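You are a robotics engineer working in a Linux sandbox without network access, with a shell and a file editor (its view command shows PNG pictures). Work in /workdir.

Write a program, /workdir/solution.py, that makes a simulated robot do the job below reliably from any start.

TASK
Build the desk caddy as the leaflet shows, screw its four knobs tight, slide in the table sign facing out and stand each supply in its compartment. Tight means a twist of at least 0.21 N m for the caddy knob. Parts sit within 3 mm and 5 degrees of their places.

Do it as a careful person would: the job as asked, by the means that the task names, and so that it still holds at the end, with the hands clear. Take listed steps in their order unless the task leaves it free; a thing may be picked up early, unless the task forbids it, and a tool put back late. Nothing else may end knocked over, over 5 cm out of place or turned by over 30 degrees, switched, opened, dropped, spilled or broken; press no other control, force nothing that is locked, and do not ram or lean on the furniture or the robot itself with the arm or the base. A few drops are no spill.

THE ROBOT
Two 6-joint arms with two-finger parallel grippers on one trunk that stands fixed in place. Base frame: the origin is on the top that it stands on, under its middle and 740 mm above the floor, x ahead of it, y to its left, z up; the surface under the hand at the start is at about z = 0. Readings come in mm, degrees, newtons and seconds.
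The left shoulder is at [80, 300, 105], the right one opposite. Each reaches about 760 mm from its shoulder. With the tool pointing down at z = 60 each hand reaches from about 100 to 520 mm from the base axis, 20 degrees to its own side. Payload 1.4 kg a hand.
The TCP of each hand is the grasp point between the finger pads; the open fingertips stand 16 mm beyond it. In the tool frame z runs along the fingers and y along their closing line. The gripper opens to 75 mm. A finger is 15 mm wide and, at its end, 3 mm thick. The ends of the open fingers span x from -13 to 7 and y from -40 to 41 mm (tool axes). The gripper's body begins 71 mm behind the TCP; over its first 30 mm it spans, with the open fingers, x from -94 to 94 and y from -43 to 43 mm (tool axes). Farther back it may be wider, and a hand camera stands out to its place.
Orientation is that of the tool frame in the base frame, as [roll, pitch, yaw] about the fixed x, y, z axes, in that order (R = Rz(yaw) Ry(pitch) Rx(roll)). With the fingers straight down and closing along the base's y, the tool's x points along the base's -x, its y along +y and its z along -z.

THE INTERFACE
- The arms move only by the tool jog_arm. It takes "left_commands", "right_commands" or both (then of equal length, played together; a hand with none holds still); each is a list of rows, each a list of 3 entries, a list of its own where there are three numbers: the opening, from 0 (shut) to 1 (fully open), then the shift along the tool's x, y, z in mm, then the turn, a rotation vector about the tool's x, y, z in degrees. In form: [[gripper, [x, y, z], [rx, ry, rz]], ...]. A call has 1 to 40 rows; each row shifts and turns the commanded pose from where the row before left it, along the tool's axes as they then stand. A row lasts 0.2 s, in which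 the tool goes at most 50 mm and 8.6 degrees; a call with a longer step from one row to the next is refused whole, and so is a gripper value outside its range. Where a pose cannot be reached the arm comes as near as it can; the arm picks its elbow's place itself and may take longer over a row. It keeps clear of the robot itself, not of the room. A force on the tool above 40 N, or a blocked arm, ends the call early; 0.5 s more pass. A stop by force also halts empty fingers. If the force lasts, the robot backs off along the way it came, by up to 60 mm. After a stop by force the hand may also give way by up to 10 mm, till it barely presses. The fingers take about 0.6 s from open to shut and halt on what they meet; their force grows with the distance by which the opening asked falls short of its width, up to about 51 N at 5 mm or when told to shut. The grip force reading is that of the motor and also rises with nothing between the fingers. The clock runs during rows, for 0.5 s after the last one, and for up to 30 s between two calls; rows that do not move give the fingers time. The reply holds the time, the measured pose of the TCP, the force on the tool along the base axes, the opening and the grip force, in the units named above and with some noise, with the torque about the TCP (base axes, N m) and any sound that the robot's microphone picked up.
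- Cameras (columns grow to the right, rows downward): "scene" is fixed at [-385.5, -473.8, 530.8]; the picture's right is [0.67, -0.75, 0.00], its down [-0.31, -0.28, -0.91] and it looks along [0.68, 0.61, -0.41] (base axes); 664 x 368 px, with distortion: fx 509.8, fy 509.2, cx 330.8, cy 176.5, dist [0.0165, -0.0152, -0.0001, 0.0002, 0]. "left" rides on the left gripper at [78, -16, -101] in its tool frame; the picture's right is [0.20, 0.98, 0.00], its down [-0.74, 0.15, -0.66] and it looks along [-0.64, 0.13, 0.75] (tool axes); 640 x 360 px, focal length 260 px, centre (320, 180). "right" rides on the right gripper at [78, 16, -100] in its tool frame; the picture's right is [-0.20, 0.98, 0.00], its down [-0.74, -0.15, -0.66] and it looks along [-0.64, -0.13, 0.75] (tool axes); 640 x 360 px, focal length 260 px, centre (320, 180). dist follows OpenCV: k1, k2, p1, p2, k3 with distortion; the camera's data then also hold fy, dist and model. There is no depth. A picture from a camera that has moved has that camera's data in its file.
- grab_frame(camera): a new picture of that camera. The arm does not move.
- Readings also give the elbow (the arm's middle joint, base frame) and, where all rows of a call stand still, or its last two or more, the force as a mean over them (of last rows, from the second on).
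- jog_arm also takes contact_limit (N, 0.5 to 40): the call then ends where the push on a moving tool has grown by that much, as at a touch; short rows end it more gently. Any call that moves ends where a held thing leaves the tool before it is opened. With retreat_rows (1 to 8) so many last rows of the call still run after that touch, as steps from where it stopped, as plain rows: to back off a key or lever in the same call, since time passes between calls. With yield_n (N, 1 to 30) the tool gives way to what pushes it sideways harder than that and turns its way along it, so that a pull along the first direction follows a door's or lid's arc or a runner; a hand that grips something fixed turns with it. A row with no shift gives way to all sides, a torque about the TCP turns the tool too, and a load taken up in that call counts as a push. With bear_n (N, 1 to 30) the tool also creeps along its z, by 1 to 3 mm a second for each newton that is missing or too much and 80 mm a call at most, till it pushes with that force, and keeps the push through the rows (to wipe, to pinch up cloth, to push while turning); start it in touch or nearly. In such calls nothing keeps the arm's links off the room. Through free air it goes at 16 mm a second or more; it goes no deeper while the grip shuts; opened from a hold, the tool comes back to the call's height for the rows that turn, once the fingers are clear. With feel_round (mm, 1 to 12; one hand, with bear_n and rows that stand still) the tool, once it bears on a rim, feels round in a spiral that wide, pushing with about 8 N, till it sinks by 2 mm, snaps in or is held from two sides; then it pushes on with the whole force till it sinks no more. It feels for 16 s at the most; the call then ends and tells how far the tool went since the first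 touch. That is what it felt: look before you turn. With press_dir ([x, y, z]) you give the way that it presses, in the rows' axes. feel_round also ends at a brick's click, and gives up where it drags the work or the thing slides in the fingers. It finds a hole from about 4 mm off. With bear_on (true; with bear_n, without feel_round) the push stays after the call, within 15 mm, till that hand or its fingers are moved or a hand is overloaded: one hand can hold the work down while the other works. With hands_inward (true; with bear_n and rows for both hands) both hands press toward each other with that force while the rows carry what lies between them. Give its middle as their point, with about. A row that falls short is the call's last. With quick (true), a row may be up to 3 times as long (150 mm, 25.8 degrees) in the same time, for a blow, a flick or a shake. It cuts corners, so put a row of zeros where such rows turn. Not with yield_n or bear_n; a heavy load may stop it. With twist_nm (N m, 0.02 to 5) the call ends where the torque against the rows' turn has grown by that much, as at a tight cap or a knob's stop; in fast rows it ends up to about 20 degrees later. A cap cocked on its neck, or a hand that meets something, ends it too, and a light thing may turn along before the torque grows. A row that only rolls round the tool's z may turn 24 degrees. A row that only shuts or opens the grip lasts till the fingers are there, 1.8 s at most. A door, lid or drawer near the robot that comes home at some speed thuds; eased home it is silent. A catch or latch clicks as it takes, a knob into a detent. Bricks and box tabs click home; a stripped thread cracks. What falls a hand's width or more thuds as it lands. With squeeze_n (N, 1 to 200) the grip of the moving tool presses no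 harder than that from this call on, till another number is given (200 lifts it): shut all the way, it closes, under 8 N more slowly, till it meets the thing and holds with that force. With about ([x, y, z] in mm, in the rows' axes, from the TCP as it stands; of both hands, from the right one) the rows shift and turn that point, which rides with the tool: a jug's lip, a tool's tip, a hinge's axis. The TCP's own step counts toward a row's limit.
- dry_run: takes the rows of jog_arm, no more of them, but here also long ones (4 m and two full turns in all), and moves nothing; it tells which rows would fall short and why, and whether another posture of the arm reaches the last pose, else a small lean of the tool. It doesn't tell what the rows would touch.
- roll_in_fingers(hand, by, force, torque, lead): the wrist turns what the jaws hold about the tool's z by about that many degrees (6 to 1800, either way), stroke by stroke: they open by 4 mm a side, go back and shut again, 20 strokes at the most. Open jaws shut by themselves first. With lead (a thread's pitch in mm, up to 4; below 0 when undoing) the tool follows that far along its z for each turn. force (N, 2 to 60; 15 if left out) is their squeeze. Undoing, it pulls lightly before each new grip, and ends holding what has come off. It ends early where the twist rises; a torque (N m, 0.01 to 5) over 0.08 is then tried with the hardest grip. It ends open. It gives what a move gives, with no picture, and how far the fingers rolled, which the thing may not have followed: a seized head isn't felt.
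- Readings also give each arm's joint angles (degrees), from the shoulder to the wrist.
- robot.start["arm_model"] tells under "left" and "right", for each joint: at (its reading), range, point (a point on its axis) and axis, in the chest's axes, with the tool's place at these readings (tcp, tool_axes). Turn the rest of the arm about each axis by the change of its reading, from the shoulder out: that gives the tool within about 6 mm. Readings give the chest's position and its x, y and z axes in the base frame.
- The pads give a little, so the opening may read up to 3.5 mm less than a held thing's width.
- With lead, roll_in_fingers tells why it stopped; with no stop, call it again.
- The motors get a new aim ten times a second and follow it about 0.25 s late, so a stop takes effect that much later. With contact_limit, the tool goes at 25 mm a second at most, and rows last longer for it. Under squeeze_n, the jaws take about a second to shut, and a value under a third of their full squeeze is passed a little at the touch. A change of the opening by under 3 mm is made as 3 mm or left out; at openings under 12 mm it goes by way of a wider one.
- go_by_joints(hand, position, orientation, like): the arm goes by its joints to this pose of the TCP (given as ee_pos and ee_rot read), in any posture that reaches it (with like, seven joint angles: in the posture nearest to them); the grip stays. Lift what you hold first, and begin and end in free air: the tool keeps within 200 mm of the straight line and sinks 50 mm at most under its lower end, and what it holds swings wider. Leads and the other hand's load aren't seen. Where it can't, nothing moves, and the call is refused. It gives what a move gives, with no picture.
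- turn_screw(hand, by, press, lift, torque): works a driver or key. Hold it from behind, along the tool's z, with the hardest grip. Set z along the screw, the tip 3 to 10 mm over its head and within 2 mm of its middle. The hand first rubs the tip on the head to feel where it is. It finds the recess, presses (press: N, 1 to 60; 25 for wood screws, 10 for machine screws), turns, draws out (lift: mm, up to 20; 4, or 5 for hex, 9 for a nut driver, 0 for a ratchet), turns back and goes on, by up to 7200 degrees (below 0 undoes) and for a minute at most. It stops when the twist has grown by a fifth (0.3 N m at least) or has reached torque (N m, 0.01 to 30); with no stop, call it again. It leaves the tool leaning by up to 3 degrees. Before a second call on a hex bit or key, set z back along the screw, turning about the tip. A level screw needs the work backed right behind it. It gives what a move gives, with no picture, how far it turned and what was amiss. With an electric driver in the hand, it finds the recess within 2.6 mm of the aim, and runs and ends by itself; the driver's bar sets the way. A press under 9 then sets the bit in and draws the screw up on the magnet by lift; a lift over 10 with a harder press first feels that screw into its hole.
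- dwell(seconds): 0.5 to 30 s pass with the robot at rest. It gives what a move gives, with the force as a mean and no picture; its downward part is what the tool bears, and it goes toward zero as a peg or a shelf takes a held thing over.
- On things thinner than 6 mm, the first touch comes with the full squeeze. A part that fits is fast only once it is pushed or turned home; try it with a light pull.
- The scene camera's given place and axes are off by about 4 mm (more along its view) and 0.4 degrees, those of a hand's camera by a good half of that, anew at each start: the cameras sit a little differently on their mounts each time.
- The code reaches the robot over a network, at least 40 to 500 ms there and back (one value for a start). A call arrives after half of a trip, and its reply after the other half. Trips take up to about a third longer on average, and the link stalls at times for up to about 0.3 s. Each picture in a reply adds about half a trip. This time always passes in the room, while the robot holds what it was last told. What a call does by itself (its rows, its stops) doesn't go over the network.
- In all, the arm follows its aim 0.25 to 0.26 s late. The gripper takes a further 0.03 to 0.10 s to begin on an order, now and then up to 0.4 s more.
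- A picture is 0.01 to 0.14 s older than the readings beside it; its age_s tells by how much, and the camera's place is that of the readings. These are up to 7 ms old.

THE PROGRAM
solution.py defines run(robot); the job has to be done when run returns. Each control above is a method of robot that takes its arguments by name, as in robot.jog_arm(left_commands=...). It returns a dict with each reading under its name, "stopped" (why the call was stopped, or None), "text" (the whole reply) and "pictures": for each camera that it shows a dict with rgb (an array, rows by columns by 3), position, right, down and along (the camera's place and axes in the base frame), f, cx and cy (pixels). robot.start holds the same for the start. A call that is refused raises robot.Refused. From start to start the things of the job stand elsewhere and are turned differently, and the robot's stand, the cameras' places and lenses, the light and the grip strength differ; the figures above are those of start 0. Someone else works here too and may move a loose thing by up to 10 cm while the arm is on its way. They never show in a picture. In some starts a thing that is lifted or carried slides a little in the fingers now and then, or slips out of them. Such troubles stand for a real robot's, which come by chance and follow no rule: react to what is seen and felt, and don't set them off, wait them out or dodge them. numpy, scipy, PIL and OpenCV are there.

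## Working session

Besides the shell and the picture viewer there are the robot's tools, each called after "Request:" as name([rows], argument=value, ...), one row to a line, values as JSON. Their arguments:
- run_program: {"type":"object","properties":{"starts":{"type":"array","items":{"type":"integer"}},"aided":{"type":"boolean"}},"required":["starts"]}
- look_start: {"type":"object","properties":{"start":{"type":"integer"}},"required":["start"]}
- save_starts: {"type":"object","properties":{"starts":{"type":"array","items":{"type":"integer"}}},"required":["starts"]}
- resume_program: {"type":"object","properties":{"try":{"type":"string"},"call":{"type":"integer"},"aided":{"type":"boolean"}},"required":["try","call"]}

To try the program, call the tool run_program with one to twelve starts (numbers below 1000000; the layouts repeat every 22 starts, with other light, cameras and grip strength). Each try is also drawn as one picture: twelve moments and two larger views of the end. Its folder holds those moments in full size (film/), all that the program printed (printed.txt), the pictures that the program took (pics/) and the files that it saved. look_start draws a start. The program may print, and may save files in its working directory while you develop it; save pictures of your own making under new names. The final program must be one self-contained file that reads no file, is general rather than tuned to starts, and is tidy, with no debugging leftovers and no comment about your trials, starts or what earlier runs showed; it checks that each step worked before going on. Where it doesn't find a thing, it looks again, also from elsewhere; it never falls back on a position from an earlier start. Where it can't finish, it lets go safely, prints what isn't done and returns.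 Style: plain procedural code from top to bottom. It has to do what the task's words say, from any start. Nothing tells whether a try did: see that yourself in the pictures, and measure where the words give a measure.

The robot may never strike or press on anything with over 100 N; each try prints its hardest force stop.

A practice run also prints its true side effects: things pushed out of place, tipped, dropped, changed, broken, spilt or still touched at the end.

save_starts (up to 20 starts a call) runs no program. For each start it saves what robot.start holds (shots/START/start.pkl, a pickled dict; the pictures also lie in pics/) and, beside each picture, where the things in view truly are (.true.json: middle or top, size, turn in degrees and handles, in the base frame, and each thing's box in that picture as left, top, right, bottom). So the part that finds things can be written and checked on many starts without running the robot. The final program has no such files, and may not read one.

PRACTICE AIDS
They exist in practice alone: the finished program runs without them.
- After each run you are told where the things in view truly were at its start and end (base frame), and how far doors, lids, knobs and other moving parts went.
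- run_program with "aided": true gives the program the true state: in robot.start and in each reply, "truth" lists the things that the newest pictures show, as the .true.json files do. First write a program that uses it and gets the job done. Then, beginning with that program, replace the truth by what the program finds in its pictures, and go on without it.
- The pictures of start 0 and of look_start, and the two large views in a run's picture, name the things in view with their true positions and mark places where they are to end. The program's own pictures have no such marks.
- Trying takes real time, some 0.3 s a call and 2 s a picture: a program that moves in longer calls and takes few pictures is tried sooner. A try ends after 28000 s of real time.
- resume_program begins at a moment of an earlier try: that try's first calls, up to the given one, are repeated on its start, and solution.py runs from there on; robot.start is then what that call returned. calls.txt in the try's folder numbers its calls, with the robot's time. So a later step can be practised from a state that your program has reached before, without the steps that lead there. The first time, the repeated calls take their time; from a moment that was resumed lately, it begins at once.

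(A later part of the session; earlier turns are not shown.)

```bash
cd /workdir && cat src/a_geometry.py src/b_models.py src/bb_kinds.py
```

```text
"""Builds the desk caddy: posts, walls, dividers, knobs, table sign and supplies.

Lengths are in mm, angles in degrees, poses are 4 x 4 matrices. Everything that is known about the
robot and the table is kept in one dict, `job`.
"""
import cv2
import numpy as np
from scipy import ndimage
from scipy.optimize import least_squares
from scipy.spatial import ConvexHull, KDTree
from scipy.spatial.transform import Rotation

# ---------------------------------------------------------------- poses

X, Y, Z = 0, 1, 2
DOWN = np.diag([-1.0, 1.0, -1.0])


def spin(axis, degrees):
    """Rotation matrices about one of the three axes."""
    a = np.radians(degrees)
    i, j = (axis + 1) % 3, (axis + 2) % 3
    R = np.zeros(np.shape(a) + (3, 3))
    R[..., axis, axis] = 1
    R[..., i, i] = R[..., j, j] = np.cos(a)
    R[..., j, i], R[..., i, j] = np.sin(a), -np.sin(a)
    return R


def pose(place=(0, 0, 0), R=np.eye(3)):
    T = np.zeros(np.broadcast_shapes(np.shape(place)[:-1], R.shape[:-2]) + (4, 4))
    T[..., :3, :3], T[..., :3, 3], T[..., 3, 3] = R, place, 1
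    return T


def upright(x, y, z=0.0, yaw=0.0):
    return pose([x, y, z], spin(Z, yaw))


def inv(T):
    R = np.swapaxes(T[..., :3, :3], -1, -2)
    return pose(-np.einsum("...ij,...j->...i", R, T[..., :3, 3]), R)


def apply(T, points):
    return points @ np.swapaxes(T[..., :3, :3], -1, -2) + (T[:3, 3] if T.ndim == 2 else T[..., None, :3, 3])


def raised(T, height):
    return pose([0, 0, height]) @ T


def turned(T, degrees):
    """T turned about the vertical through its origin."""
    return pose(T[..., :3, 3], spin(Z, np.array(degrees, float)) @ T[..., :3, :3])


def yaw_of(T):
    return np.degrees(np.arctan2(T[1, 0], T[0, 0]))


def levelled(T, rest):
    """The pose nearest to T in which a thing rests on the table as it does in the pose rest."""
    return pose(T[:3, 3] * [1, 1, 0]) @ turned(rest, yaw_of(T @ inv(rest)))


def wrap(degrees, period=360):
    return (degrees + period / 2) % period - period / 2


def nudge(T, step):
    """T moved in its own axes by three shifts and a rotation vector."""
    return T @ pose(step[:3], Rotation.from_rotvec(step[3:], degrees=True).as_matrix())


def offset(A, B):
    """The step that nudges A to B."""
    D = inv(A) @ B
    return np.concatenate([D[..., :3, 3], Rotation.from_matrix(D[..., :3, :3]).as_rotvec(degrees=True)], -1)


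def between(A, B, count):
    """Poses on the straight way from A to B, without A."""
    return np.array([nudge(A, offset(A, B) * k / count) for k in range(1, count + 1)])


def ramp(x, zero, one):
    return np.clip((x - zero) / (one - zero), 0, 1)


def band(x, a, b, c, d):
    return np.minimum(ramp(x, a, b), ramp(x, d, c))


# ---------------------------------------------------------------- the arms' kinematics

SIDE = {"left": 1, "right": -1}
LOWEST = np.array([-148, -88, 16, -88, 2, -118.0])
HIGHEST = np.array([173, 118, 147, 88, 178, 118.0])
UPPER_ARM, FOREARM, FOREARM_BEND, WRIST_LINK, SHOULDER_OUT = 264.0, 252.24, 13.76, 74.0, 20.0
WRIST_IN_TOOL = np.array([-44.0, 0.0, -166.3])


def arm_root(hand):
    return np.array([60.0, 300.0 * SIDE[hand], 105.0])


def arm_chain(hand, q):
    """Shoulder, elbow and the two wrist joints at the joint angles q, and the tool's pose."""
    q = np.moveaxis(np.asarray(q, float), -1, 0)
    swing, pitch = spin(Z, -SIDE[hand] * q[0]), q[1] + q[2] + q[3] - 180
    joints = [arm_root(hand) + SHOULDER_OUT * swing[..., X]]
    for length, angle in ((UPPER_ARM, q[1]), (FOREARM, q[1] + q[2] - FOREARM_BEND), (-WRIST_LINK, pitch)):
        joints.append(joints[-1] + length * (swing @ spin(Y, angle))[..., Z])
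    R = swing @ spin(Y, pitch) @ spin(X, SIDE[hand] * (q[4] - 90)) @ spin(Z, SIDE[hand] * q[5]) @ DOWN
    return joints, pose(joints[-1] - R @ WRIST_IN_TOOL, R)


def tool_at(hand, q):
    return arm_chain(hand, q)[1]


def joints_for(hand, T):
    """Joint angles for the tool pose T; not a number where it is too far away."""
    wrist = T[..., :3, 3] + T[..., :3, :3] @ WRIST_IN_TOOL - arm_root(hand)
    swing = np.degrees(np.arctan2(wrist[..., Y], wrist[..., X]))
    M = spin(Z, -swing) @ T[..., :3, :3] @ DOWN
    pitch = np.arctan2(M[..., 0, 2], M[..., 2, 2])
    lean = np.degrees(np.arcsin(np.clip(-M[..., 1, 2], -1, 1)))
    roll = np.degrees(np.arctan2(M[..., 1, 0], M[..., 1, 1]))
    out = np.hypot(wrist[..., X], wrist[..., Y]) - SHOULDER_OUT + WRIST_LINK * np.sin(pitch)
    up = wrist[..., Z] + WRIST_LINK * np.cos(pitch)
    cosine = (out ** 2 + up ** 2 - UPPER_ARM ** 2 - FOREARM ** 2) / (2 * UPPER_ARM * FOREARM)
    bend = np.arccos(np.where(np.abs(cosine) <= 1, cosine, np.nan))
    shoulder = np.degrees(np.arctan2(out, up) - np.arctan2(FOREARM * np.sin(bend), UPPER_ARM + FOREARM * cosine))
    elbow = np.degrees(bend) + FOREARM_BEND
    s = SIDE[hand]
    return np.stack([-s * swing, shoulder, elbow, 180 + np.degrees(pitch) - shoulder - elbow, 90 + s * lean, s * roll], -1)


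def joint_room(q):
    """Degrees left to the nearest joint limit."""
    return np.nan_to_num(np.minimum(q - LOWEST, HIGHEST - q).min(-1), nan=-999)


# ---------------------------------------------------------------- shapes of the things

TABLE, WOOD, BROWN, RED, YELLOW, GREEN, BLUE, TEAL, WHITE, ORANGE, PURPLE, BLACK, OTHER = range(13)


def make_model(boxes=(), cylinders=(), hulls=(), lines=(), step=2.5):
    """A shape with points along its edges.

    Boxes are (x0, x1, y0, y1, z0, z1, colour), upright cylinders (x, y, radius, z0, z1, colour),
    hulls are corner lists of black convex pieces, and lines are further edges (from, to).
    """
    boxes, cylinders = np.array(boxes, float).reshape(-1, 7), np.array(cylinders, float).reshape(-1, 6)
    low, high = np.minimum(boxes[:, 0:6:2], boxes[:, 1:6:2]), np.maximum(boxes[:, 0:6:2], boxes[:, 1:6:2])
    points, directions, unit = [np.zeros((0, 3))], [np.zeros((0, 3))], np.eye(3)
    for lo, hi in zip(low, high):
        for i in np.flatnonzero(hi - lo >= 2):
            j, k = (i + 1) % 3, (i + 2) % 3
            around = 0.01 * np.array([a * unit[j] + b * unit[k] for a in (-1, 1) for b in (-1, 1)])
            for u, v in ((lo[j], lo[k]), (lo[j], hi[k]), (hi[j], lo[k]), (hi[j], hi[k])):
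                p = spaced(lo[i], hi[i], step)[:, None] * unit[i] + u * unit[j] + v * unit[k]
                near = (p[:, None] + around)[:, :, None]
                filled = ((near > low) & (near < high)).all(3).any(2).sum(1)
                p = p[(filled == 1) | ((filled == 3) & ((hi - lo).min() > 0.5))]
                points.append(p)
                directions.append(np.tile(unit[i], (len(p), 1)))
    for x, y, radius, z0, z1, _ in cylinders:
        rim = spin(Z, spaced(0, 360, min(30, np.degrees(step / radius))))
        for z in (z0, z1) if z1 - z0 > 0.5 else (z1,):
            points.append([x, y, z] + radius * rim[..., X])
            directions.append(rim[..., Y])
    for a, b in np.array(lines, float):
        length = np.linalg.norm(b - a)
        points.append(a + spaced(0, 1, step / length)[:, None] * (b - a))
        directions.append(np.tile((b - a) / length, (len(points[-1]), 1)))
    points = np.vstack(points)
    return dict(boxes=boxes, low=low, high=high, cylinders=cylinders, step=step,
                hulls=[ConvexHull(corners).equations for corners in hulls],
                colours=np.r_[boxes[:, 6], cylinders[:, 5], [BLACK] * len(hulls)].astype(int),
                points=points, directions=np.vstack(directions), bounds=(points.min(0), points.max(0)))


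def spaced(start, end, step):
    count = max(4, int((end - start) / step))
    return start + (np.arange(count) + 0.5) / count * (end - start)


def mirrored(boxes):
    return boxes + [(-b[1], -b[0]) + b[2:] for b in boxes]


def joined(parts):
    """One model from (model, pose) pairs that are turned by quarter turns only."""
    boxes, cylinders = [], []
    for model, T in parts:
        for lo, hi, colour in zip(apply(T, model["low"]), apply(T, model["high"]), model["colours"]):
            boxes.append([*np.c_[lo, hi].ravel().round(3), colour])
        for x, y, radius, z0, z1, colour in model["cylinders"]:
            cylinders.append([*apply(T, np.array([x, y, 0]))[:2], radius, z0 + T[2, 3], z1 + T[2, 3], colour])
    return make_model(boxes, cylinders, step=3.0)


def finger_model(width):
    """Both fingers at this opening and the gripper's body, in the tool frame."""
    tip, knee, shoulder = (7.06, 2.08, 13.37), (7.96, 6.43, -14.79), (9.02, 21.45, -53.51)
    end, far_knee, far_top = (2.97, 0, 17.01), (-9.22, 0, 10.79), (-44.91, 0, -40.53)
    lower = [tip, knee, end, far_knee, (7.06, 0, 13.4), (7.96, 0, -14.8), (-27, 0, -14.8), (-27, 3, -14.8)]
    upper = [knee, shoulder, far_top, (7.96, 0, -14.8), (-27, 0, -14.8), (14, 0, -68), (14, 26, -66), (-50, 0, -68)]
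    hulls, lines = [], []
    for s in (1, -1):
        flip, shift = np.array([1, s, 1]), np.array([0, s * width / 2, 0])
        hulls += [np.array(corners) * flip + shift for corners in (lower, upper)]
        lines += list(np.array([(tip, knee), (knee, shoulder), (far_knee, far_top)]) * flip + shift)
    hulls.append([(x, y, z) for x in (-60, 12) for y in (-36, 36) for z in (-110, -70)])
    return make_model(hulls=hulls, lines=lines)


STUD, FLOOR, POCKET_FLOOR, RIM, STUD_TOP = 54.0, 10.0, 6.6, 72.0, 80.0
CORNERS = [(-STUD, -STUD), (STUD, -STUD), (STUD, STUD), (-STUD, STUD)]
BASE = make_model(
    [(-70, 70, -70, 70, 0, POCKET_FLOOR, WOOD)]
    + [b + (POCKET_FLOOR, FLOOR, WOOD) for b in ((-70, 70, -41.5, 41.5), (-41.5, 41.5, -70, 70), (-70, 70, 66.5, 70),
                                                 (-70, 70, -70, -66.5), (66.5, 70, -70, 70), (-70, -66.5, -70, 70))]
    + [(-36, 36, -68.2, -58, FLOOR, FLOOR + 0.1, RED), (58, 68.2, -36, 36, FLOOR, FLOOR + 0.1, YELLOW),
       (-36, 36, 58, 68.2, FLOOR, FLOOR + 0.1, GREEN), (-68.2, -58, -36, 36, FLOOR, FLOOR + 0.1, BLUE)],
    [(x, y, radius, z0, z1, OTHER) for x, y in CORNERS for radius, z0, z1 in ((2.7, POCKET_FLOOR, 72), (2.9, 72, 79.6))],
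    step=3.0)
POST = make_model([(-12, 6, -12, 6, 0, 66, BROWN), (-12, 12, -12, -3, 0, 66, BROWN), (-12, -3, -12, 12, 0, 66, BROWN),
                   (3, 12, 3, 12, 0, 66, BROWN)], [(0, 0, 3.4, 66, 66.1, OTHER)], step=2.0)
SOLID_POST = make_model([(-12, 12, -12, 12, 0, 66, BROWN)])
WALL = {colour: make_model([(-47.5, 47.5, -2.5, 2.5, 0, 62, colour)] + mirrored([(2.5, 6.3, 2.5, 6.3, 0, 62, colour)]))
        for colour in (YELLOW, GREEN, BLUE)}
WALL[RED] = make_model([(-47.5, 47.5, -2.5, 2.5, 0, 62, RED), (-27.8, 27.8, -9, -2.5, 8, 11, RED)] + mirrored(
    [(2.5, 6.3, 2.5, 6.3, 0, 62, RED), (24.8, 27.8, -9, -2.5, 11, 62, RED), (20.5, 24.8, -9, -6.7, 11, 62, RED)]))
LOWER = make_model([(-51, 51, -2, 2, 0, 30, WHITE)] + mirrored([(2.5, 51, -2, 2, 30, 60, WHITE)]))
UPPER = make_model([(-51, 51, -2, 2, 30, 60, TEAL)] + mirrored([(2.5, 51, -2, 2, 0, 30, TEAL)]))
SIGN = make_model([(-24, 24, -1.4, 1.5, 0, 50, WOOD), (-23, 23, -1.5, -1.4, 1, 37, WHITE), (-23, 23, -1.5, -1.4, 37, 49, BLACK)], step=2.0)
KNOB = make_model(cylinders=[(0, 0, 13.8, 0, 11, BLACK), (0, 0, 11.5, 11, 14.3, BLACK)], step=2.0)
CRAYONS = make_model(cylinders=[(0, 0, 20.2, 0, 84, ORANGE), (0, 0, 20.5, 84, 102, ORANGE)])
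STICK = make_model(cylinders=[(0, 0, 14.6, 0, 12.5, WHITE), (0, 0, 15, 12.5, 110, PURPLE)])
PENCILS = make_model(cylinders=[(0, 0, 17.2, 0, 94, BLACK), (0, 0, 17.5, 94, 112, BLACK)])
BOTTLE = make_model(cylinders=[(0, 0, 19, 0, 15.7, WHITE), (0, 0, 19, 15.7, 67.5, TEAL), (0, 0, 19, 67.5, 90.4, WHITE),
                               (0, 0, 9, 90.4, 100.6, WHITE), (0, 0, 10.5, 100.6, 110.4, TEAL), (0, 0, 3, 110.4, 130, TEAL)])


# ---------------------------------------------------------------- the parts and supplies

def grasp_at(point, yaw=0, tilt=0, back=0):
    """The tool's pose in a thing's frame, with the middle of the pads at this point or back from it."""
    return pose(point, spin(Z, yaw) @ spin(Y, -tilt) @ DOWN) @ pose([2, 0, -back])


def grasps_round(height, step):
    return [grasp_at([0, 0, height], yaw, tilt, 7 * (tilt > 40)) for yaw in range(0, 360, step) for tilt in (-15, 0, 15, 30, 45, 60, 70)]


def grasps_across(height, xs=(0,), y=0, centred=False):
    """Grasps by the faces of a plate; a centred one has the fingers' broad part in the middle, not their pads."""
    return [upright(x, y, 0, yaw) @ grasp_at([(0.32 * tilt - 6.6) * centred, 0, height], 0, tilt)
            for x in xs for yaw in (0, 180) for tilt in (-15, 0, 10, 20, 30)[centred:]]


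def kind(name, model, marks, grasps, thickness, seats, entry, count=1, look_alike=1,
         rack=False, handles=(), squeeze=200, steepest=35, swing=(), release=0):
    """What is known about one kind of thing.

    marks are points inside it, and look_alike counts the turns at which it looks much the same.
    seats are its places in the caddy; it begins to go in at entry above them and is let go at release.
    There the hand may tilt by steepest and must be able to turn by swing.
    handles are grasps by which it can move the caddy once it is built in.
    """
    return dict(name=name, model=model, marks=np.array(marks, float), colours=set(model["colours"]) - {OTHER},
                grasps=np.array(grasps), thickness=thickness, seats=np.array(seats), entry=entry, count=count,
                signs=np.zeros(look_alike), rack=rack, rests=[pose([0, 0, RACK_FLOOR * rack])], handles=np.array(handles),
                squeeze=squeeze, steepest=steepest, swing=swing, release=release,
                standoff=model["bounds"][1][Z] - grasps[0][Z, 3] + 42)


def rack_of(plate):
    """The part of a rack in which this plate stands."""
    reach = plate["model"]["bounds"][1][X] + 8
    return dict(model=make_model([(-reach, reach, -14, 14, -RACK_FLOOR, 13, BROWN)], step=20), pose=plate["pose"])


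def plate_marks(middle=44):
    return [(0, 0, middle)] + [(x, 0, z) for x in (-40, -15, 15, 40) for z in (36, 52)]


def wall_kind(name, colour, turn, grasps):
    return kind(name + " wall", WALL[colour], plate_marks(), grasps, 8.8, [upright(0, 0, 0, turn) @ upright(0, -STUD, FLOOR)],
                62.6, look_alike=2, rack=True, handles=grasps_across(56, (-24, 24), centred=True) if colour != RED else ())


def supply_kind(name, model, height, x, y):
    return kind(name, model, [(0, 0, z) for z in (55, 25, 40, 80, 95)], grasps_round(height, 15),
                2 * model["cylinders"][:, 2].max(), [upright(x, y, FLOOR, turn) for turn in range(0, 360, 15)], 62, squeeze=15)


RACK_FLOOR = 5.0
RACK_MARKS = [(x, y, 4) for x in (-22, 0, 22) for y in (-8, 8)]
POSTS = [kind("post", POST, [(0, 0, z) for z in (45, 30, 56)] + [(x, y, 50) for x in (-8, 8) for y in (-8, 8)],
              grasps_round(56, 90), 24, [upright(x, y, POCKET_FLOOR, 90 * k) for k, (x, y) in enumerate(CORNERS)], 73.5,
              count=4, look_alike=4, handles=grasps_round(56, 90))]
WALLS = [wall_kind("red", RED, 0, grasps_across(50, y=2.3, centred=True))] + [
    wall_kind(name, colour, turn, grasps_across(46, y=2.3)) for name, colour, turn in
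    (("yellow", YELLOW, 90), ("green", GREEN, 180), ("blue", BLUE, 270))]
LOWERS = [kind("lower divider", LOWER, plate_marks(24), grasps_across(44), 4,
               [upright(0, 0, FLOOR, turn) for turn in (0, 180)], 62, rack=True)]
UPPERS = [kind("upper divider", UPPER, plate_marks(), grasps_across(48, (-25, 25), centred=True), 4,
               [upright(0, 0, FLOOR, turn) for turn in (90, 270)], 62, rack=True)]
KNOBS = [kind("knob", KNOB, [(0, 0, 8)] + [(x, y, 7) for x in (-6, 6) for y in (-6, 6)],
              [grasp_at([0, 0, 8], yaw, tilt, 11.5) @ pose([-2, 0, 0]) for yaw in range(0, 360, 15) for tilt in (0, 20, 40)], 27.6,
              [upright(x, y, RIM + 0.6, turn) for x, y in CORNERS for turn in range(0, 360, 15)], 7.4,
              count=4, steepest=5, swing=(-50, -100))]
SIGNS = [kind("table sign", SIGN, [(x, 0, z) for x in (0, -17, 17) for z in (42, 28)],
              [grasp_at([0, 0, 41], yaw, tilt, 17) @ pose([-4, 0, 0]) for yaw in (0, 180) for tilt in (-15, 0, 15, 30)], 3,
              [upright(0, -58.6, 21)], 51, look_alike=2, rack=True, release=13)]
SUPPLIES = [supply_kind("glue bottle", BOTTLE, 82, 25, 25),
            supply_kind("crayon tube", CRAYONS, 88, -25, -25),
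            supply_kind("glue stick", STICK, 95, 25, -25),
            supply_kind("pencil tube", PENCILS, 98, -25, 25)]
STEPS = [POSTS, WALLS, LOWERS, UPPERS, KNOBS, SIGNS] + [[supply] for supply in SUPPLIES]
KINDS = SUPPLIES + WALLS + UPPERS + LOWERS + SIGNS + POSTS + KNOBS
```

```bash
cd /workdir && cat src/c_vision.py src/d_motion.py
```

```text
# ---------------------------------------------------------------- pictures

USUAL_TINT = np.array([-0.13, -0.11, 5.05])


def log_colours(rgb):
    """Red and blue against green, and the brightness, on a logarithmic scale."""
    log = np.log(cv2.GaussianBlur(rgb.astype(np.float32), (0, 0), 0.8) + 6)
    return np.stack([log[..., 0] - log[..., 1], log[..., 2] - log[..., 1], log.max(2)])


def colour_maps(rgb, tint):
    """For each colour, how much each pixel looks like it; tint is how the table looks to this camera."""
    a, b, light = log_colours(rgb) - np.float32(tint - USUAL_TINT * [1, 1, 0])[:, None, None]
    table = (np.hypot(a - USUAL_TINT[0], b - USUAL_TINT[1]) < 0.05) & (light > -0.7)
    if table.mean() > 0.03:
        light = light - np.median(light[table])
    like = np.zeros((OTHER + 1,) + a.shape, np.float16)
    like[TABLE] = band(a, -0.3, -0.22, -0.08, -0.03) * band(b, -0.36, -0.26, -0.03, 0.05) * ramp(light, -1.1, -0.8)
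    like[WOOD] = band(a, 0.0, 0.07, 0.22, 0.32) * band(b, -0.75, -0.55, -0.2, -0.12) * ramp(light, -1.0, -0.7)
    like[BROWN] = band(a, 0.1, 0.22, 0.5, 0.62) * band(b, -0.95, -0.8, -0.24, -0.15)
    like[RED] = ramp(a, 0.45, 0.65) * ramp(b + 0.6 * a, -0.1, 0.15)
    like[YELLOW] = band(a, -0.1, 0.0, 0.32, 0.42) * ramp(b, -0.62, -0.85)
    like[GREEN] = ramp(a, -0.25, -0.42) * ramp(b, -0.25, -0.42)
    like[BLUE] = ramp(b, 0.15, 0.35) * ramp(a, 0.02, -0.1)
    like[TEAL] = ramp(a, -0.28, -0.42) * band(b, -0.28, -0.18, 0.1, 0.2)
    like[WHITE] = band(a, -0.08, -0.04, 0.05, 0.09) * band(b, -0.2, -0.14, 0.06, 0.12) * ramp(light, -0.6, -0.35)
    like[ORANGE] = ramp(a, 0.4, 0.52) * ramp(b + 0.6 * a, -0.15, -0.35)
    like[PURPLE] = ramp(a, 0.08, 0.2) * ramp(b, 0.2, 0.35)
    like[BLACK] = band(a, -0.16, -0.09, 0.1, 0.18) * band(b, -0.32, -0.22, 0.12, 0.2) * ramp(light, -0.45, -0.75)
    return like


def project(view, points):
    local = apply(inv(view["camera"]), points)
    return view["focal"] * local[..., :2] / np.maximum(local[..., 2:], 1) + view["centre"]


def rays(view, pixels):
    flat = (pixels - view["centre"]) / view["focal"]
    return np.concatenate([flat, np.ones(pixels.shape[:-1] + (1,))], -1) @ view["camera"][:3, :3].T


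def inside(view, pixels):
    return ((pixels > 3) & (pixels < np.array(view["rgb"].shape[1::-1]) - 4)).all(-1)


def nearest_pixels(view, points):
    """Rows and columns at which these points appear."""
    return tuple(np.clip(project(view, points).round()[..., ::-1], 0, np.array(view["rgb"].shape[:2]) - 1).astype(int).T)


def sample(image, pixels):
    image, pixels = np.asarray(image, np.float32), pixels.astype(np.float32)
    return cv2.remap(image, pixels[..., 0], pixels[..., 1], cv2.INTER_LINEAR, borderMode=cv2.BORDER_REPLICATE)


# ---------------------------------------------------------------- fitting shapes to pictures

def cast(bodies, eye, directions):
    """The nearest hit along each ray: how far along, on which body, and its colour."""
    count = len(directions)
    far, who, colour = np.full(count, 1e9), np.full(count, -1), np.full(count, -1)
    for n, body in enumerate(bodies):
        model, start = body["model"], apply(inv(body["pose"]), eye)
        d = directions @ body["pose"][:3, :3]
        d = np.where(np.abs(d) < 1e-9, 1e-9, d)
        enter = np.full((count, len(model["low"])), -1e9)
        leave = -enter
        for i in range(3):
            u, v = np.outer(1 / d[:, i], model["low"][:, i] - start[i]), np.outer(1 / d[:, i], model["high"][:, i] - start[i])
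            enter, leave = np.maximum(enter, np.minimum(u, v)), np.minimum(leave, np.maximum(u, v))
        round_ones = model["cylinders"]
        to_axis, flat = round_ones[:, :2] - start[:2], (d[:, :2] ** 2).sum(1)[:, None]
        middle = d[:, :2] @ to_axis.T / flat
        half = np.sqrt(np.maximum(middle ** 2 - ((to_axis ** 2).sum(1) - (round_ones[:, 2] - 0.03) ** 2) / flat, 0))
        u, v = np.outer(1 / d[:, Z], round_ones[:, 3] - start[Z]), np.outer(1 / d[:, Z], round_ones[:, 4] - start[Z])
        enter = np.c_[enter, np.maximum(middle - half, np.minimum(u, v))]
        leave = np.c_[leave, np.minimum(middle + half, np.maximum(u, v))]
        for planes in model["hulls"]:
            rate = d @ planes[:, :3].T + 1e-12
            at = -(planes[:, :3] @ start + planes[:, 3]) / rate
            enter = np.c_[enter, np.where(rate < 0, at, -1e9).max(1)]
            leave = np.c_[leave, np.where(rate > 0, at, 1e9).min(1)]
        hits = np.where((enter < leave) & (enter > 0), enter, 1e9)
        first, nearest = hits.argmin(1), hits.min(1)
        nearer = nearest < far
        far[nearer], who[nearer], colour[nearer] = nearest[nearer], n, model["colours"][first[nearer]]
    return far, who, colour


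def visible_edges(view, bodies):
    """Edge points of the first body that can be seen, their normals in the picture and the colours beside them."""
    model, T, eye = bodies[0]["model"], bodies[0]["pose"], view["camera"][:3, 3]
    points, directions = [model["points"]], [model["directions"]]
    for x, y, radius, z0, z1, _ in model["cylinders"]:
        dx, dy = apply(inv(T), eye)[:2] - (x, y)
        if np.hypot(dx, dy) > 1.2 * radius and z1 - z0 >= 2:
            heights = spaced(z0, z1, model["step"])[:, None] * [0, 0, 1]
            for a in np.arctan2(dy, dx) + np.arccos(radius / np.hypot(dx, dy)) * np.array([1, -1]):
                points.append([x + radius * np.cos(a), y + radius * np.sin(a), 0] + heights)
                directions.append(np.tile([0, 0, 1.0], (len(heights), 1)))
    points, directions = np.vstack(points), np.vstack(directions)
    world = apply(T, points)
    seen = inside(view, project(view, world)) & ((world - eye) @ view["camera"][:3, Z] > 20)
    seen[seen] = cast(bodies, eye, world[seen] - eye)[0] > 0.997
    points, pixels = points[seen], project(view, world[seen])
    along = project(view, apply(T, points + 0.1 * directions[seen])) - pixels
    normals = along[:, ::-1] * [-1, 1] / (np.linalg.norm(along, axis=1)[:, None] + 1e-9)
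    sides = np.array([cast(bodies, eye, rays(view, pixels + s * normals))[2] for s in (-1.2, 1.2)]).T
    return dict(points=points, normals=normals, sides=sides)


def match_by_colour(view, pixels, edges, reach):
    """For each edge point, where along its normal the expected colours change, and how clearly."""
    steps, sides = np.arange(-reach - 3, reach + 3.01), edges["sides"]
    lines = pixels[:, None] + steps[:, None] * edges["normals"][:, None]
    profile, used = np.zeros(lines.shape[:2]), np.zeros(len(pixels))
    for colour in set(np.unique(sides)) - {-1, OTHER}:
        for side, sign in ((0, 1), (1, -1)):
            chosen = (sides[:, side] == colour) & (sides[:, 1 - side] != colour)
            if chosen.any():
                profile[chosen] += sign * sample(view["like"][colour], lines[chosen])
                used[chosen] += 1
    mean = (profile[:, :-2] + profile[:, 1:-1] + profile[:, 2:]) / 3
    change, steps = (mean[:, :-3] - mean[:, 3:]) / np.maximum(used, 1)[:, None], (steps[5:] + steps[:-5]) / 2
    best = (change * np.exp(-0.5 * (steps / (1.3 * reach)) ** 2)).argmax(1)
    return steps[best], ramp(change[np.arange(len(best)), best], 0.35, 0.7)


def match_by_contrast(view, pixels, edges, reach):
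    """For each edge point, where along its normal the nearest clear edge lies, to a fraction of a pixel."""
    steps, normals = np.arange(-reach - 1.5, reach + 1.51, 0.5), edges["normals"]
    lines = pixels[:, None] + steps[:, None] * normals[:, None]
    profile = sum(sample(view["rgb"], lines + k * (normals[:, ::-1] * [1, -1])[:, None]) for k in (-1, 0, 1)) / 3
    change, steps = np.linalg.norm(profile[:, 3:] - profile[:, :-3], axis=2), (steps[3:] + steps[:-3]) / 2
    peaks = (change[:, 1:-1] >= change[:, 2:]) & (change[:, 1:-1] > change[:, :-2])
    best = (peaks * change[:, 1:-1] * np.exp(-0.5 * (steps[1:-1] / (0.7 * reach)) ** 2)).argmax(1)
    rows = np.arange(len(best))
    before, top, after = (change[rows, best + k] for k in range(3))
    at = steps[best + 1] + 0.25 * (before - after) / np.minimum(before - 2 * top + after, -1e-6)
    return np.clip(at, -reach, reach), peaks[rows, best] * ramp(top, 6, 30)


ROUGH_TO_FINE = [(match_by_colour, 9), (match_by_colour, 5), (match_by_colour, 3),
                 (match_by_contrast, 2.5), (match_by_contrast, 1.5), (match_by_contrast, 1.5)]


def fit(view, bodies, leeway, expected=None, stages=ROUGH_TO_FINE):
    """Moves the first body till its edges lie on those in the picture; returns the share that does.

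    leeway tells how far the body may be from the expected pose, along and about its own axes.
    """
    body, pull, share = bodies[0], np.diag(1.0 / np.square(leeway)), 0.0
    expected = body["pose"] if expected is None else expected
    for match, reach in stages:
        edges = visible_edges(view, bodies)
        points, normals = edges["points"], edges["normals"]
        if len(points) < 8:
            return 0.0
        pixels = project(view, apply(body["pose"], points))
        shift, clarity = match(view, pixels, edges, reach)
        goal = pixels + shift[:, None] * normals
        for cut in (2.0, 1.0, 0.6, 0.6):
            T = inv(view["camera"]) @ body["pose"]
            local = apply(T, points)
            misfit = ((goal - view["focal"] * local[:, :2] / local[:, 2:] - view["centre"]) * normals).sum(1)
            slope = np.c_[normals, -(normals * local[:, :2]).sum(1) / local[:, 2]] * view["focal"] / local[:, 2:] @ T[:3, :3]
            slope = np.c_[slope, np.radians(np.cross(points, slope))]
            weight = clarity * np.maximum(0, 1 - (misfit / (cut * reach)) ** 2) ** 2 / (0.4 * reach) ** 2
            step = np.linalg.solve(slope.T @ (slope * weight[:, None]) + pull,
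                                   slope.T @ (weight * misfit) - pull @ offset(expected, body["pose"]))
            body["pose"] = nudge(body["pose"], step)
        outline = edges["sides"][:, 0] != edges["sides"][:, 1]
        share = ((clarity > 0.2) & (np.abs(misfit) < 0.8))[outline].sum() / max(outline.sum(), 8)
    return share


def outline_scores(view, bodies, poses, blur=3):
    """For each of these poses of the first body, how well the colours change across its outline."""
    edges = visible_edges(view, bodies)
    chosen = np.flatnonzero(edges["sides"][:, 0] != edges["sides"][:, 1])
    chosen = chosen[::1 + len(chosen) // 150]
    scores = np.zeros(len(poses))
    if len(chosen) < 8:
        return scores
    pixels = project(view, apply(poses, edges["points"][chosen]))
    normals, sides = edges["normals"][chosen], edges["sides"][chosen]
    for colour in set(np.unique(sides)) - {OTHER}:
        image = cv2.GaussianBlur(view["like"][max(colour, TABLE)].astype(np.float32), (0, 0), blur)
        for side, sign in ((0, -1), (1, 1)):
            k = sides[:, side] == colour
            if k.any():
                across = sign * blur * normals[k]
                scores += (sample(image, pixels[:, k] + across) - sample(image, pixels[:, k] - across)).sum(1)
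    return scores / len(chosen)


def shifted(T, span, step, turns=(0,)):
    """Poses on a level grid round T, each with these turns."""
    grid = np.arange(-span, span + 1e-6, step)
    shifts = pose(np.array([(x, y, 0) for x in grid for y in grid]))
    return (shifts[:, None] @ turned(T, turns)).reshape(-1, 4, 4)


def colour_share(view, bodies):
    """How much the visible part of the first body has the colours that it should have."""
    pixels = project(view, apply(bodies[0]["pose"], bodies[0]["model"]["points"]))
    (u0, v0), (u1, v1) = pixels.min(0), pixels.max(0)
    grid = np.stack(np.meshgrid(np.linspace(u0, u1, 30), np.linspace(v0, v1, 30)), -1).reshape(-1, 2)
    grid = grid[inside(view, grid)]
    _, who, colour = cast(bodies, view["camera"][:3, 3], rays(view, grid))
    mine = (who == 0) & (colour != OTHER)
    columns, rows = grid[mine].round().astype(int).T
    return view["like"][colour[mine], rows, columns].sum(dtype=float) / max(mine.sum(), 20)


# ---------------------------------------------------------------- where the hands really are

def read_pose(reading, hand):
    return pose(reading[hand + "_ee_pos"], Rotation.from_euler("xyz", reading[hand + "_ee_rot"], degrees=True).as_matrix())


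def motor_joints(job, hand):
    return joints_for(hand, read_pose(job["reading"], hand))


def true_pose(job, hand, q=None):
    """The fingers' real pose at these motor readings, or at the present ones."""
    error = job["error"][hand]
    return pose(error[6:]) @ tool_at(hand, (motor_joints(job, hand) if q is None else q) + error[:6])


def joints_to_reach(job, hand, T):
    """The motor readings at which the fingers really have the pose T."""
    error = job["error"][hand]
    return joints_for(hand, pose(-error[6:]) @ T) - error[:6]


def other(hand):
    return "left" if hand == "right" else "right"


# ---------------------------------------------------------------- keeping clear

FINGER_BALLS = np.array([(3, 1.5, 13, 3), (-4, 1.5, 7, 3), (4, 2.5, 2, 4), (-11, 2, 0, 4), (2, 3, -12, 6), (-19, 2, -12, 6),
                         (0, 6, -28, 9), (-28, 4, -28, 8), (0, 10, -47, 13), (-36, 6, -50, 12), (2, 13, -60, 14)])
BODY_BALLS = np.array([(x, y, -90, 24) for x in (-70, -38, -4) for y in (-20, 20)] + [(-44, 0, -125, 45), (40, 0, -112, 16)])
MAST_BALLS = np.array([(0, 0, 5, 52), (0, 0, 55, 38)] + [(-0.34 * (z - 60), 0, z, 28) for z in range(90, 620, 30)])
COLUMN_BALLS = np.array([(60, y, z, 42) for y in (-300, 300) for z in (15, 45, 75, 105)])
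PARKED = np.array([-15, -30, 85, 75, 90, 0.0])
LEAFLET_SLOPE, LEAFLET_HEIGHT, WRIST_OFF_AXIS = 0.4, 290, 65
NEAREST_LEAFLET, NEAREST_WALL = 400, 570
OVER_EVERYTHING, OVER_CLUTTER = 145, 65


def arm_balls(job, hand, q, width):
    """Centres and radii of balls that cover the hand, and of balls that cover the arm's links."""
    error = job["error"][hand]
    joints, T = arm_chain(hand, q + error[:6])
    fingers = [FINGER_BALLS * [1, s, 1, 1] + [0, s * width / 2, 0, 0] for s in (1, -1)]
    local = np.vstack(fingers + [BODY_BALLS, [[*apply(job["mount"][hand], np.array([0, 0, -10])), 28]]])
    links = joints[:1] + [a + (b - a) * k / count for a, b, count in zip(joints, joints[1:], (5, 5, 1)) for k in range(1, count + 1)]
    return (apply(T, local[:, :3]) + error[6:], local[:, 3]), (np.stack(links, -2) + error[6:], np.full(len(links), 44.0))


def gap_to_thing(thing, centres, radii):
    model, local = thing["model"], apply(inv(thing["pose"]), centres)[..., None, :]
    beyond = np.maximum(model["low"] - local, local - model["high"])
    round_ones = model["cylinders"]
    beside = np.linalg.norm(local[..., :2] - round_ones[:, :2], axis=-1) - round_ones[:, 2]
    over = np.maximum(round_ones[:, 3] - local[..., Z], local[..., Z] - round_ones[:, 4])
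    gaps = [np.linalg.norm(np.maximum(d, 0), axis=-1) + np.minimum(d.max(-1), 0) for d in (beyond, np.stack([beside, over], -1))]
    return (np.concatenate(gaps, -1).min(-1) - radii).min(-1)


def gap_to_balls(centres, radii, other_centres, other_radii):
    distance = np.linalg.norm(centres[..., :, None, :] - other_centres[..., None, :, :], axis=-1)
    return (distance - radii[:, None] - other_radii).min((-1, -2))


def gap_to_room(job, centres, radii):
    """Clearance from the leaflets that lean at the far side of the table and from the walls."""
    x, y, z = np.moveaxis(centres, -1, 0)
    front, (right, left) = np.interp(y, *job["far edge"]), job["side edges"]
    leaflet = np.maximum((front + LEAFLET_SLOPE * z - x) / np.hypot(1, LEAFLET_SLOPE), z - LEAFLET_HEIGHT)
    return (np.minimum.reduce([leaflet, job["back wall"] - x, left - y, y - right]) - radii).min(-1)


def gap_to_fixtures(job, centres, radii):
    """Clearance from the room and from the camera's mast."""
    return np.minimum(gap_to_room(job, centres, radii), gap_to_balls(centres, radii, MAST_BALLS[:, :3], MAST_BALLS[:, 3]))


def gap_to_things(job, centres, radii, ignore=None):
    """For each row of balls, the least gap to what stands on the table."""
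    gap = np.full(len(centres), 999.0)
    for thing in standing_things(job) + job["racks"]:
        near = np.linalg.norm(centres - thing["pose"][:3, 3], axis=-1) - radii < 190
        rows, columns = near.any(1), near.any(0)
        if rows.any() and thing is not ignore:
            gap[rows] = np.minimum(gap[rows], gap_to_thing(thing, centres[rows][:, columns], radii[columns]))
    return gap


def clearance(job, hand, q, width, load=None, ignore=None):
    """For each row of q, the least gap from the arm and its load to anything else, and their least height."""
    (centres, radii), (links, link_radii) = arm_balls(job, hand, q, width)
    if load:
        carried = apply(true_pose(job, hand, q) @ load["grip"], load["model"]["points"][::3])
        centres, radii = np.concatenate([centres, carried], -2), np.r_[radii, np.zeros(carried.shape[-2])]
    lowest = (centres[..., Z] - radii).min(-1)
    gaps = [gap_to_balls(centres, radii, COLUMN_BALLS[:, :3], COLUMN_BALLS[:, 3]),
            gap_to_balls(centres, radii, links[..., :5, :], link_radii[:5]),
            ((links[..., -1, :] - arm_root(hand)) * spin(Z, -SIDE[hand] * q[..., 0])[..., X]).sum(-1) - WRIST_OFF_AXIS]
    centres, radii = np.concatenate([centres, links], -2), np.r_[radii, link_radii]
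    gaps += [gap_to_fixtures(job, centres, radii), gap_to_things(job, centres, radii, ignore)]
    for their_centres, their_radii in arm_balls(job, other(hand), PARKED, 75):
        gaps.append(gap_to_balls(centres, radii, their_centres[::2], their_radii[::2] + 20 * (their_centres[::2, Z] > 200)))
    return np.nan_to_num([np.min(gaps, 0), lowest], nan=-999)


def standing_things(job):
    """What stands on the table by itself; parts that are built in belong to the caddy's shape."""
    return [t for t in job["things"] if t["state"] == "loose"]


# ---------------------------------------------------------------- moving

FRICTION_LAG = np.array([0.35, 0.55, 0.4, 0.55, 0.6, 0.35])


def take_reading(job, hand, reading, resync):
    job["reading"] = reading
    now = motor_joints(job, hand)
    job["aim"][hand] = now if resync or reading["stopped"] else np.clip(job["aim"][hand], now - 2.5, now + 2.5)
    return reading


def drive(job, hand, path, rest=1, **options):
    """Leads the motors' aim through these joint angles, one row each, and lets the arm come to rest."""
    poses = tool_at(hand, np.vstack([job["aim"][hand], *path]))
    opening = float(np.clip(job["opening"][hand] / 75, 0, 1))
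    rows = [[opening, step[:3].tolist(), step[3:].tolist()] for step in map(offset, poses[:-1], poses[1:])]
    rows += [[opening, [0, 0, 0], [0, 0, 0]]] * rest
    for first in range(0, len(rows), 40):
        reading = job["robot"].jog_arm(**{hand + "_commands": rows[first:first + 40]}, **options)
        reading["stopped"] = reading["stopped"] or "out of reach" in reading["text"]
        if reading["stopped"]:
            break
    job["aim"][hand] = path[-1] if len(path) else job["aim"][hand]
    return take_reading(job, hand, reading, "bear_n" in options or "yield_n" in options)


def joint_path(hand, start, end, mm=42, degrees=7.5):
    """Joint angles from start to end, in even steps no longer than given."""
    fine = tool_at(hand, np.linspace(start, end, 13))
    steps = offset(fine[:-1], fine[1:]) * 12
    count = max(np.linalg.norm(steps[:, :3], axis=1).max() / mm, np.linalg.norm(steps[:, 3:], axis=1).max() / degrees)
    return np.linspace(start, end, int(count) + 2)[1:]


def straight_path(job, hand, start, end, mm=30, degrees=6):
    """Motor angles that lead the fingers straight from one real pose to another."""
    step = offset(start, end)
    count = int(max(np.linalg.norm(step[:3]) / mm, np.linalg.norm(step[3:]) / degrees)) + 1
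    return joints_to_reach(job, hand, between(start, end, count))


def move_straight(job, hand, goal, mm=30, degrees=6, **options):
    path = straight_path(job, hand, true_pose(job, hand, job["aim"][hand]), goal, mm, degrees)
    if joint_room(path).min() < 0.2:
        raise RuntimeError("a pose is out of reach")
    return drive(job, hand, path, **options)


def lifted(hand, q, height, inward):
    """A posture with the wrist higher and nearer to the arm's root; the hand tilts outward as far as it has to."""
    T = tool_at(hand, q)
    wrist = apply(T, WRIST_IN_TOOL)
    out = (wrist - arm_root(hand)) * [1, 1, 0]
    reach = np.linalg.norm(out)
    goal = wrist + [0, 0, height] - out / reach * min(inward, reach - 170)
    for tilt in range(0, 70, 5):
        R = Rotation.from_rotvec(np.cross(out / reach, [0, 0, 1]) * tilt, degrees=True).as_matrix() @ T[:3, :3]
        higher = joints_for(hand, pose(goal - R @ WRIST_IN_TOOL, R))
        if joint_room(higher) > min(1.0, joint_room(q)):
            return higher
    return q


def free_way(job, hand, start, end):
    """A path between two postures that keeps clear of everything and, away from its ends, well over the table; or None."""
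    width, load = max(job["opening"][hand], job["reading"][hand + "_gripper_width"]), job["held"][hand]
    end_gaps, end_heights = clearance(job, hand, np.array([start, end]), width, load)
    for height, inward in ((0, 0), (40, 0), (80, 0), (130, 0), (80, 100), (180, 60), (130, 200), (220, 300)):
        stops = [start, lifted(hand, start, height, inward), lifted(hand, end, height, inward), end] if height else [start, end]
        fine = np.vstack([joint_path(hand, a, b, 15, 5) for a, b in zip(stops, stops[1:])])
        from_ends = np.linalg.norm(tool_at(hand, fine)[:, None, :3, 3] - tool_at(hand, np.array([start, end]))[:, :3, 3], axis=2)
        gaps, heights = clearance(job, hand, fine, width, load)
        if ((gaps >= np.minimum(22, (end_gaps - 2 + 0.1 * from_ends).min(1))).all()
                and (heights >= np.minimum(job["floor"], (end_heights - 4 + 0.4 * from_ends).min(1))).all()):
            return np.vstack([joint_path(hand, a, b) for a, b in zip(stops, stops[1:])])
    return None


def travel_if_free(job, hand, q):
    """Takes the arm through free air to this posture, with the other one parked; tells whether there was a way."""
    path = free_way(job, hand, job["aim"][hand], q)
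    if path is None:
        return False
    if job["at work"] == other(hand):
        park(job, other(hand))
    job["at work"] = hand
    if drive(job, hand, path)["stopped"]:
        raise RuntimeError("the arm was stopped on its way")
    return True


def travel(job, hand, q):
    if not travel_if_free(job, hand, q):
        raise RuntimeError("there is no free way")


def set_opening(job, hand, width, **options):
    job["opening"][hand] = width
    return drive(job, hand, [], **options)[hand + "_gripper_width"]


def park(job, hand):
    travel(job, hand, PARKED)
    job["at work"] = None


def usual_lag(lags):
    return np.mean([lag for lag, _ in lags[-4:]], 0)


def approach(job, hand, goal, lags, back):
    """Backs off and comes to the goal with every joint well under way in the direction that it will keep.

    The joints' friction then leaves much the same lag behind the aim each time; lags collects it.
    """
    q = joints_to_reach(job, hand, goal)
    run_up = joints_to_reach(job, hand, pose(back) @ goal) - q
    sense = lags[0][1] if lags else np.where(run_up < 0, -1, 1)
    q = q + (usual_lag(lags) if lags else -FRICTION_LAG * sense)
    away = q + sense * np.maximum(np.abs(run_up), 1.3)
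    if not min(joint_room(q), joint_room(away)) > 0.2:
        raise RuntimeError("a pose is out of reach")
    drive(job, hand, np.vstack([joint_path(hand, job["aim"][hand], away, 25, 5), [away], joint_path(hand, away, q, 3, 1)]))
    lags.append((job["aim"][hand] - motor_joints(job, hand), sense))


def carry_on(job, hand, shift, mm=8, **options):
    """Moves the aim straight on by this shift in the room's axes."""
    start = true_pose(job, hand, job["aim"][hand])
    return move_straight(job, hand, pose(shift) @ start, mm, **options)
```

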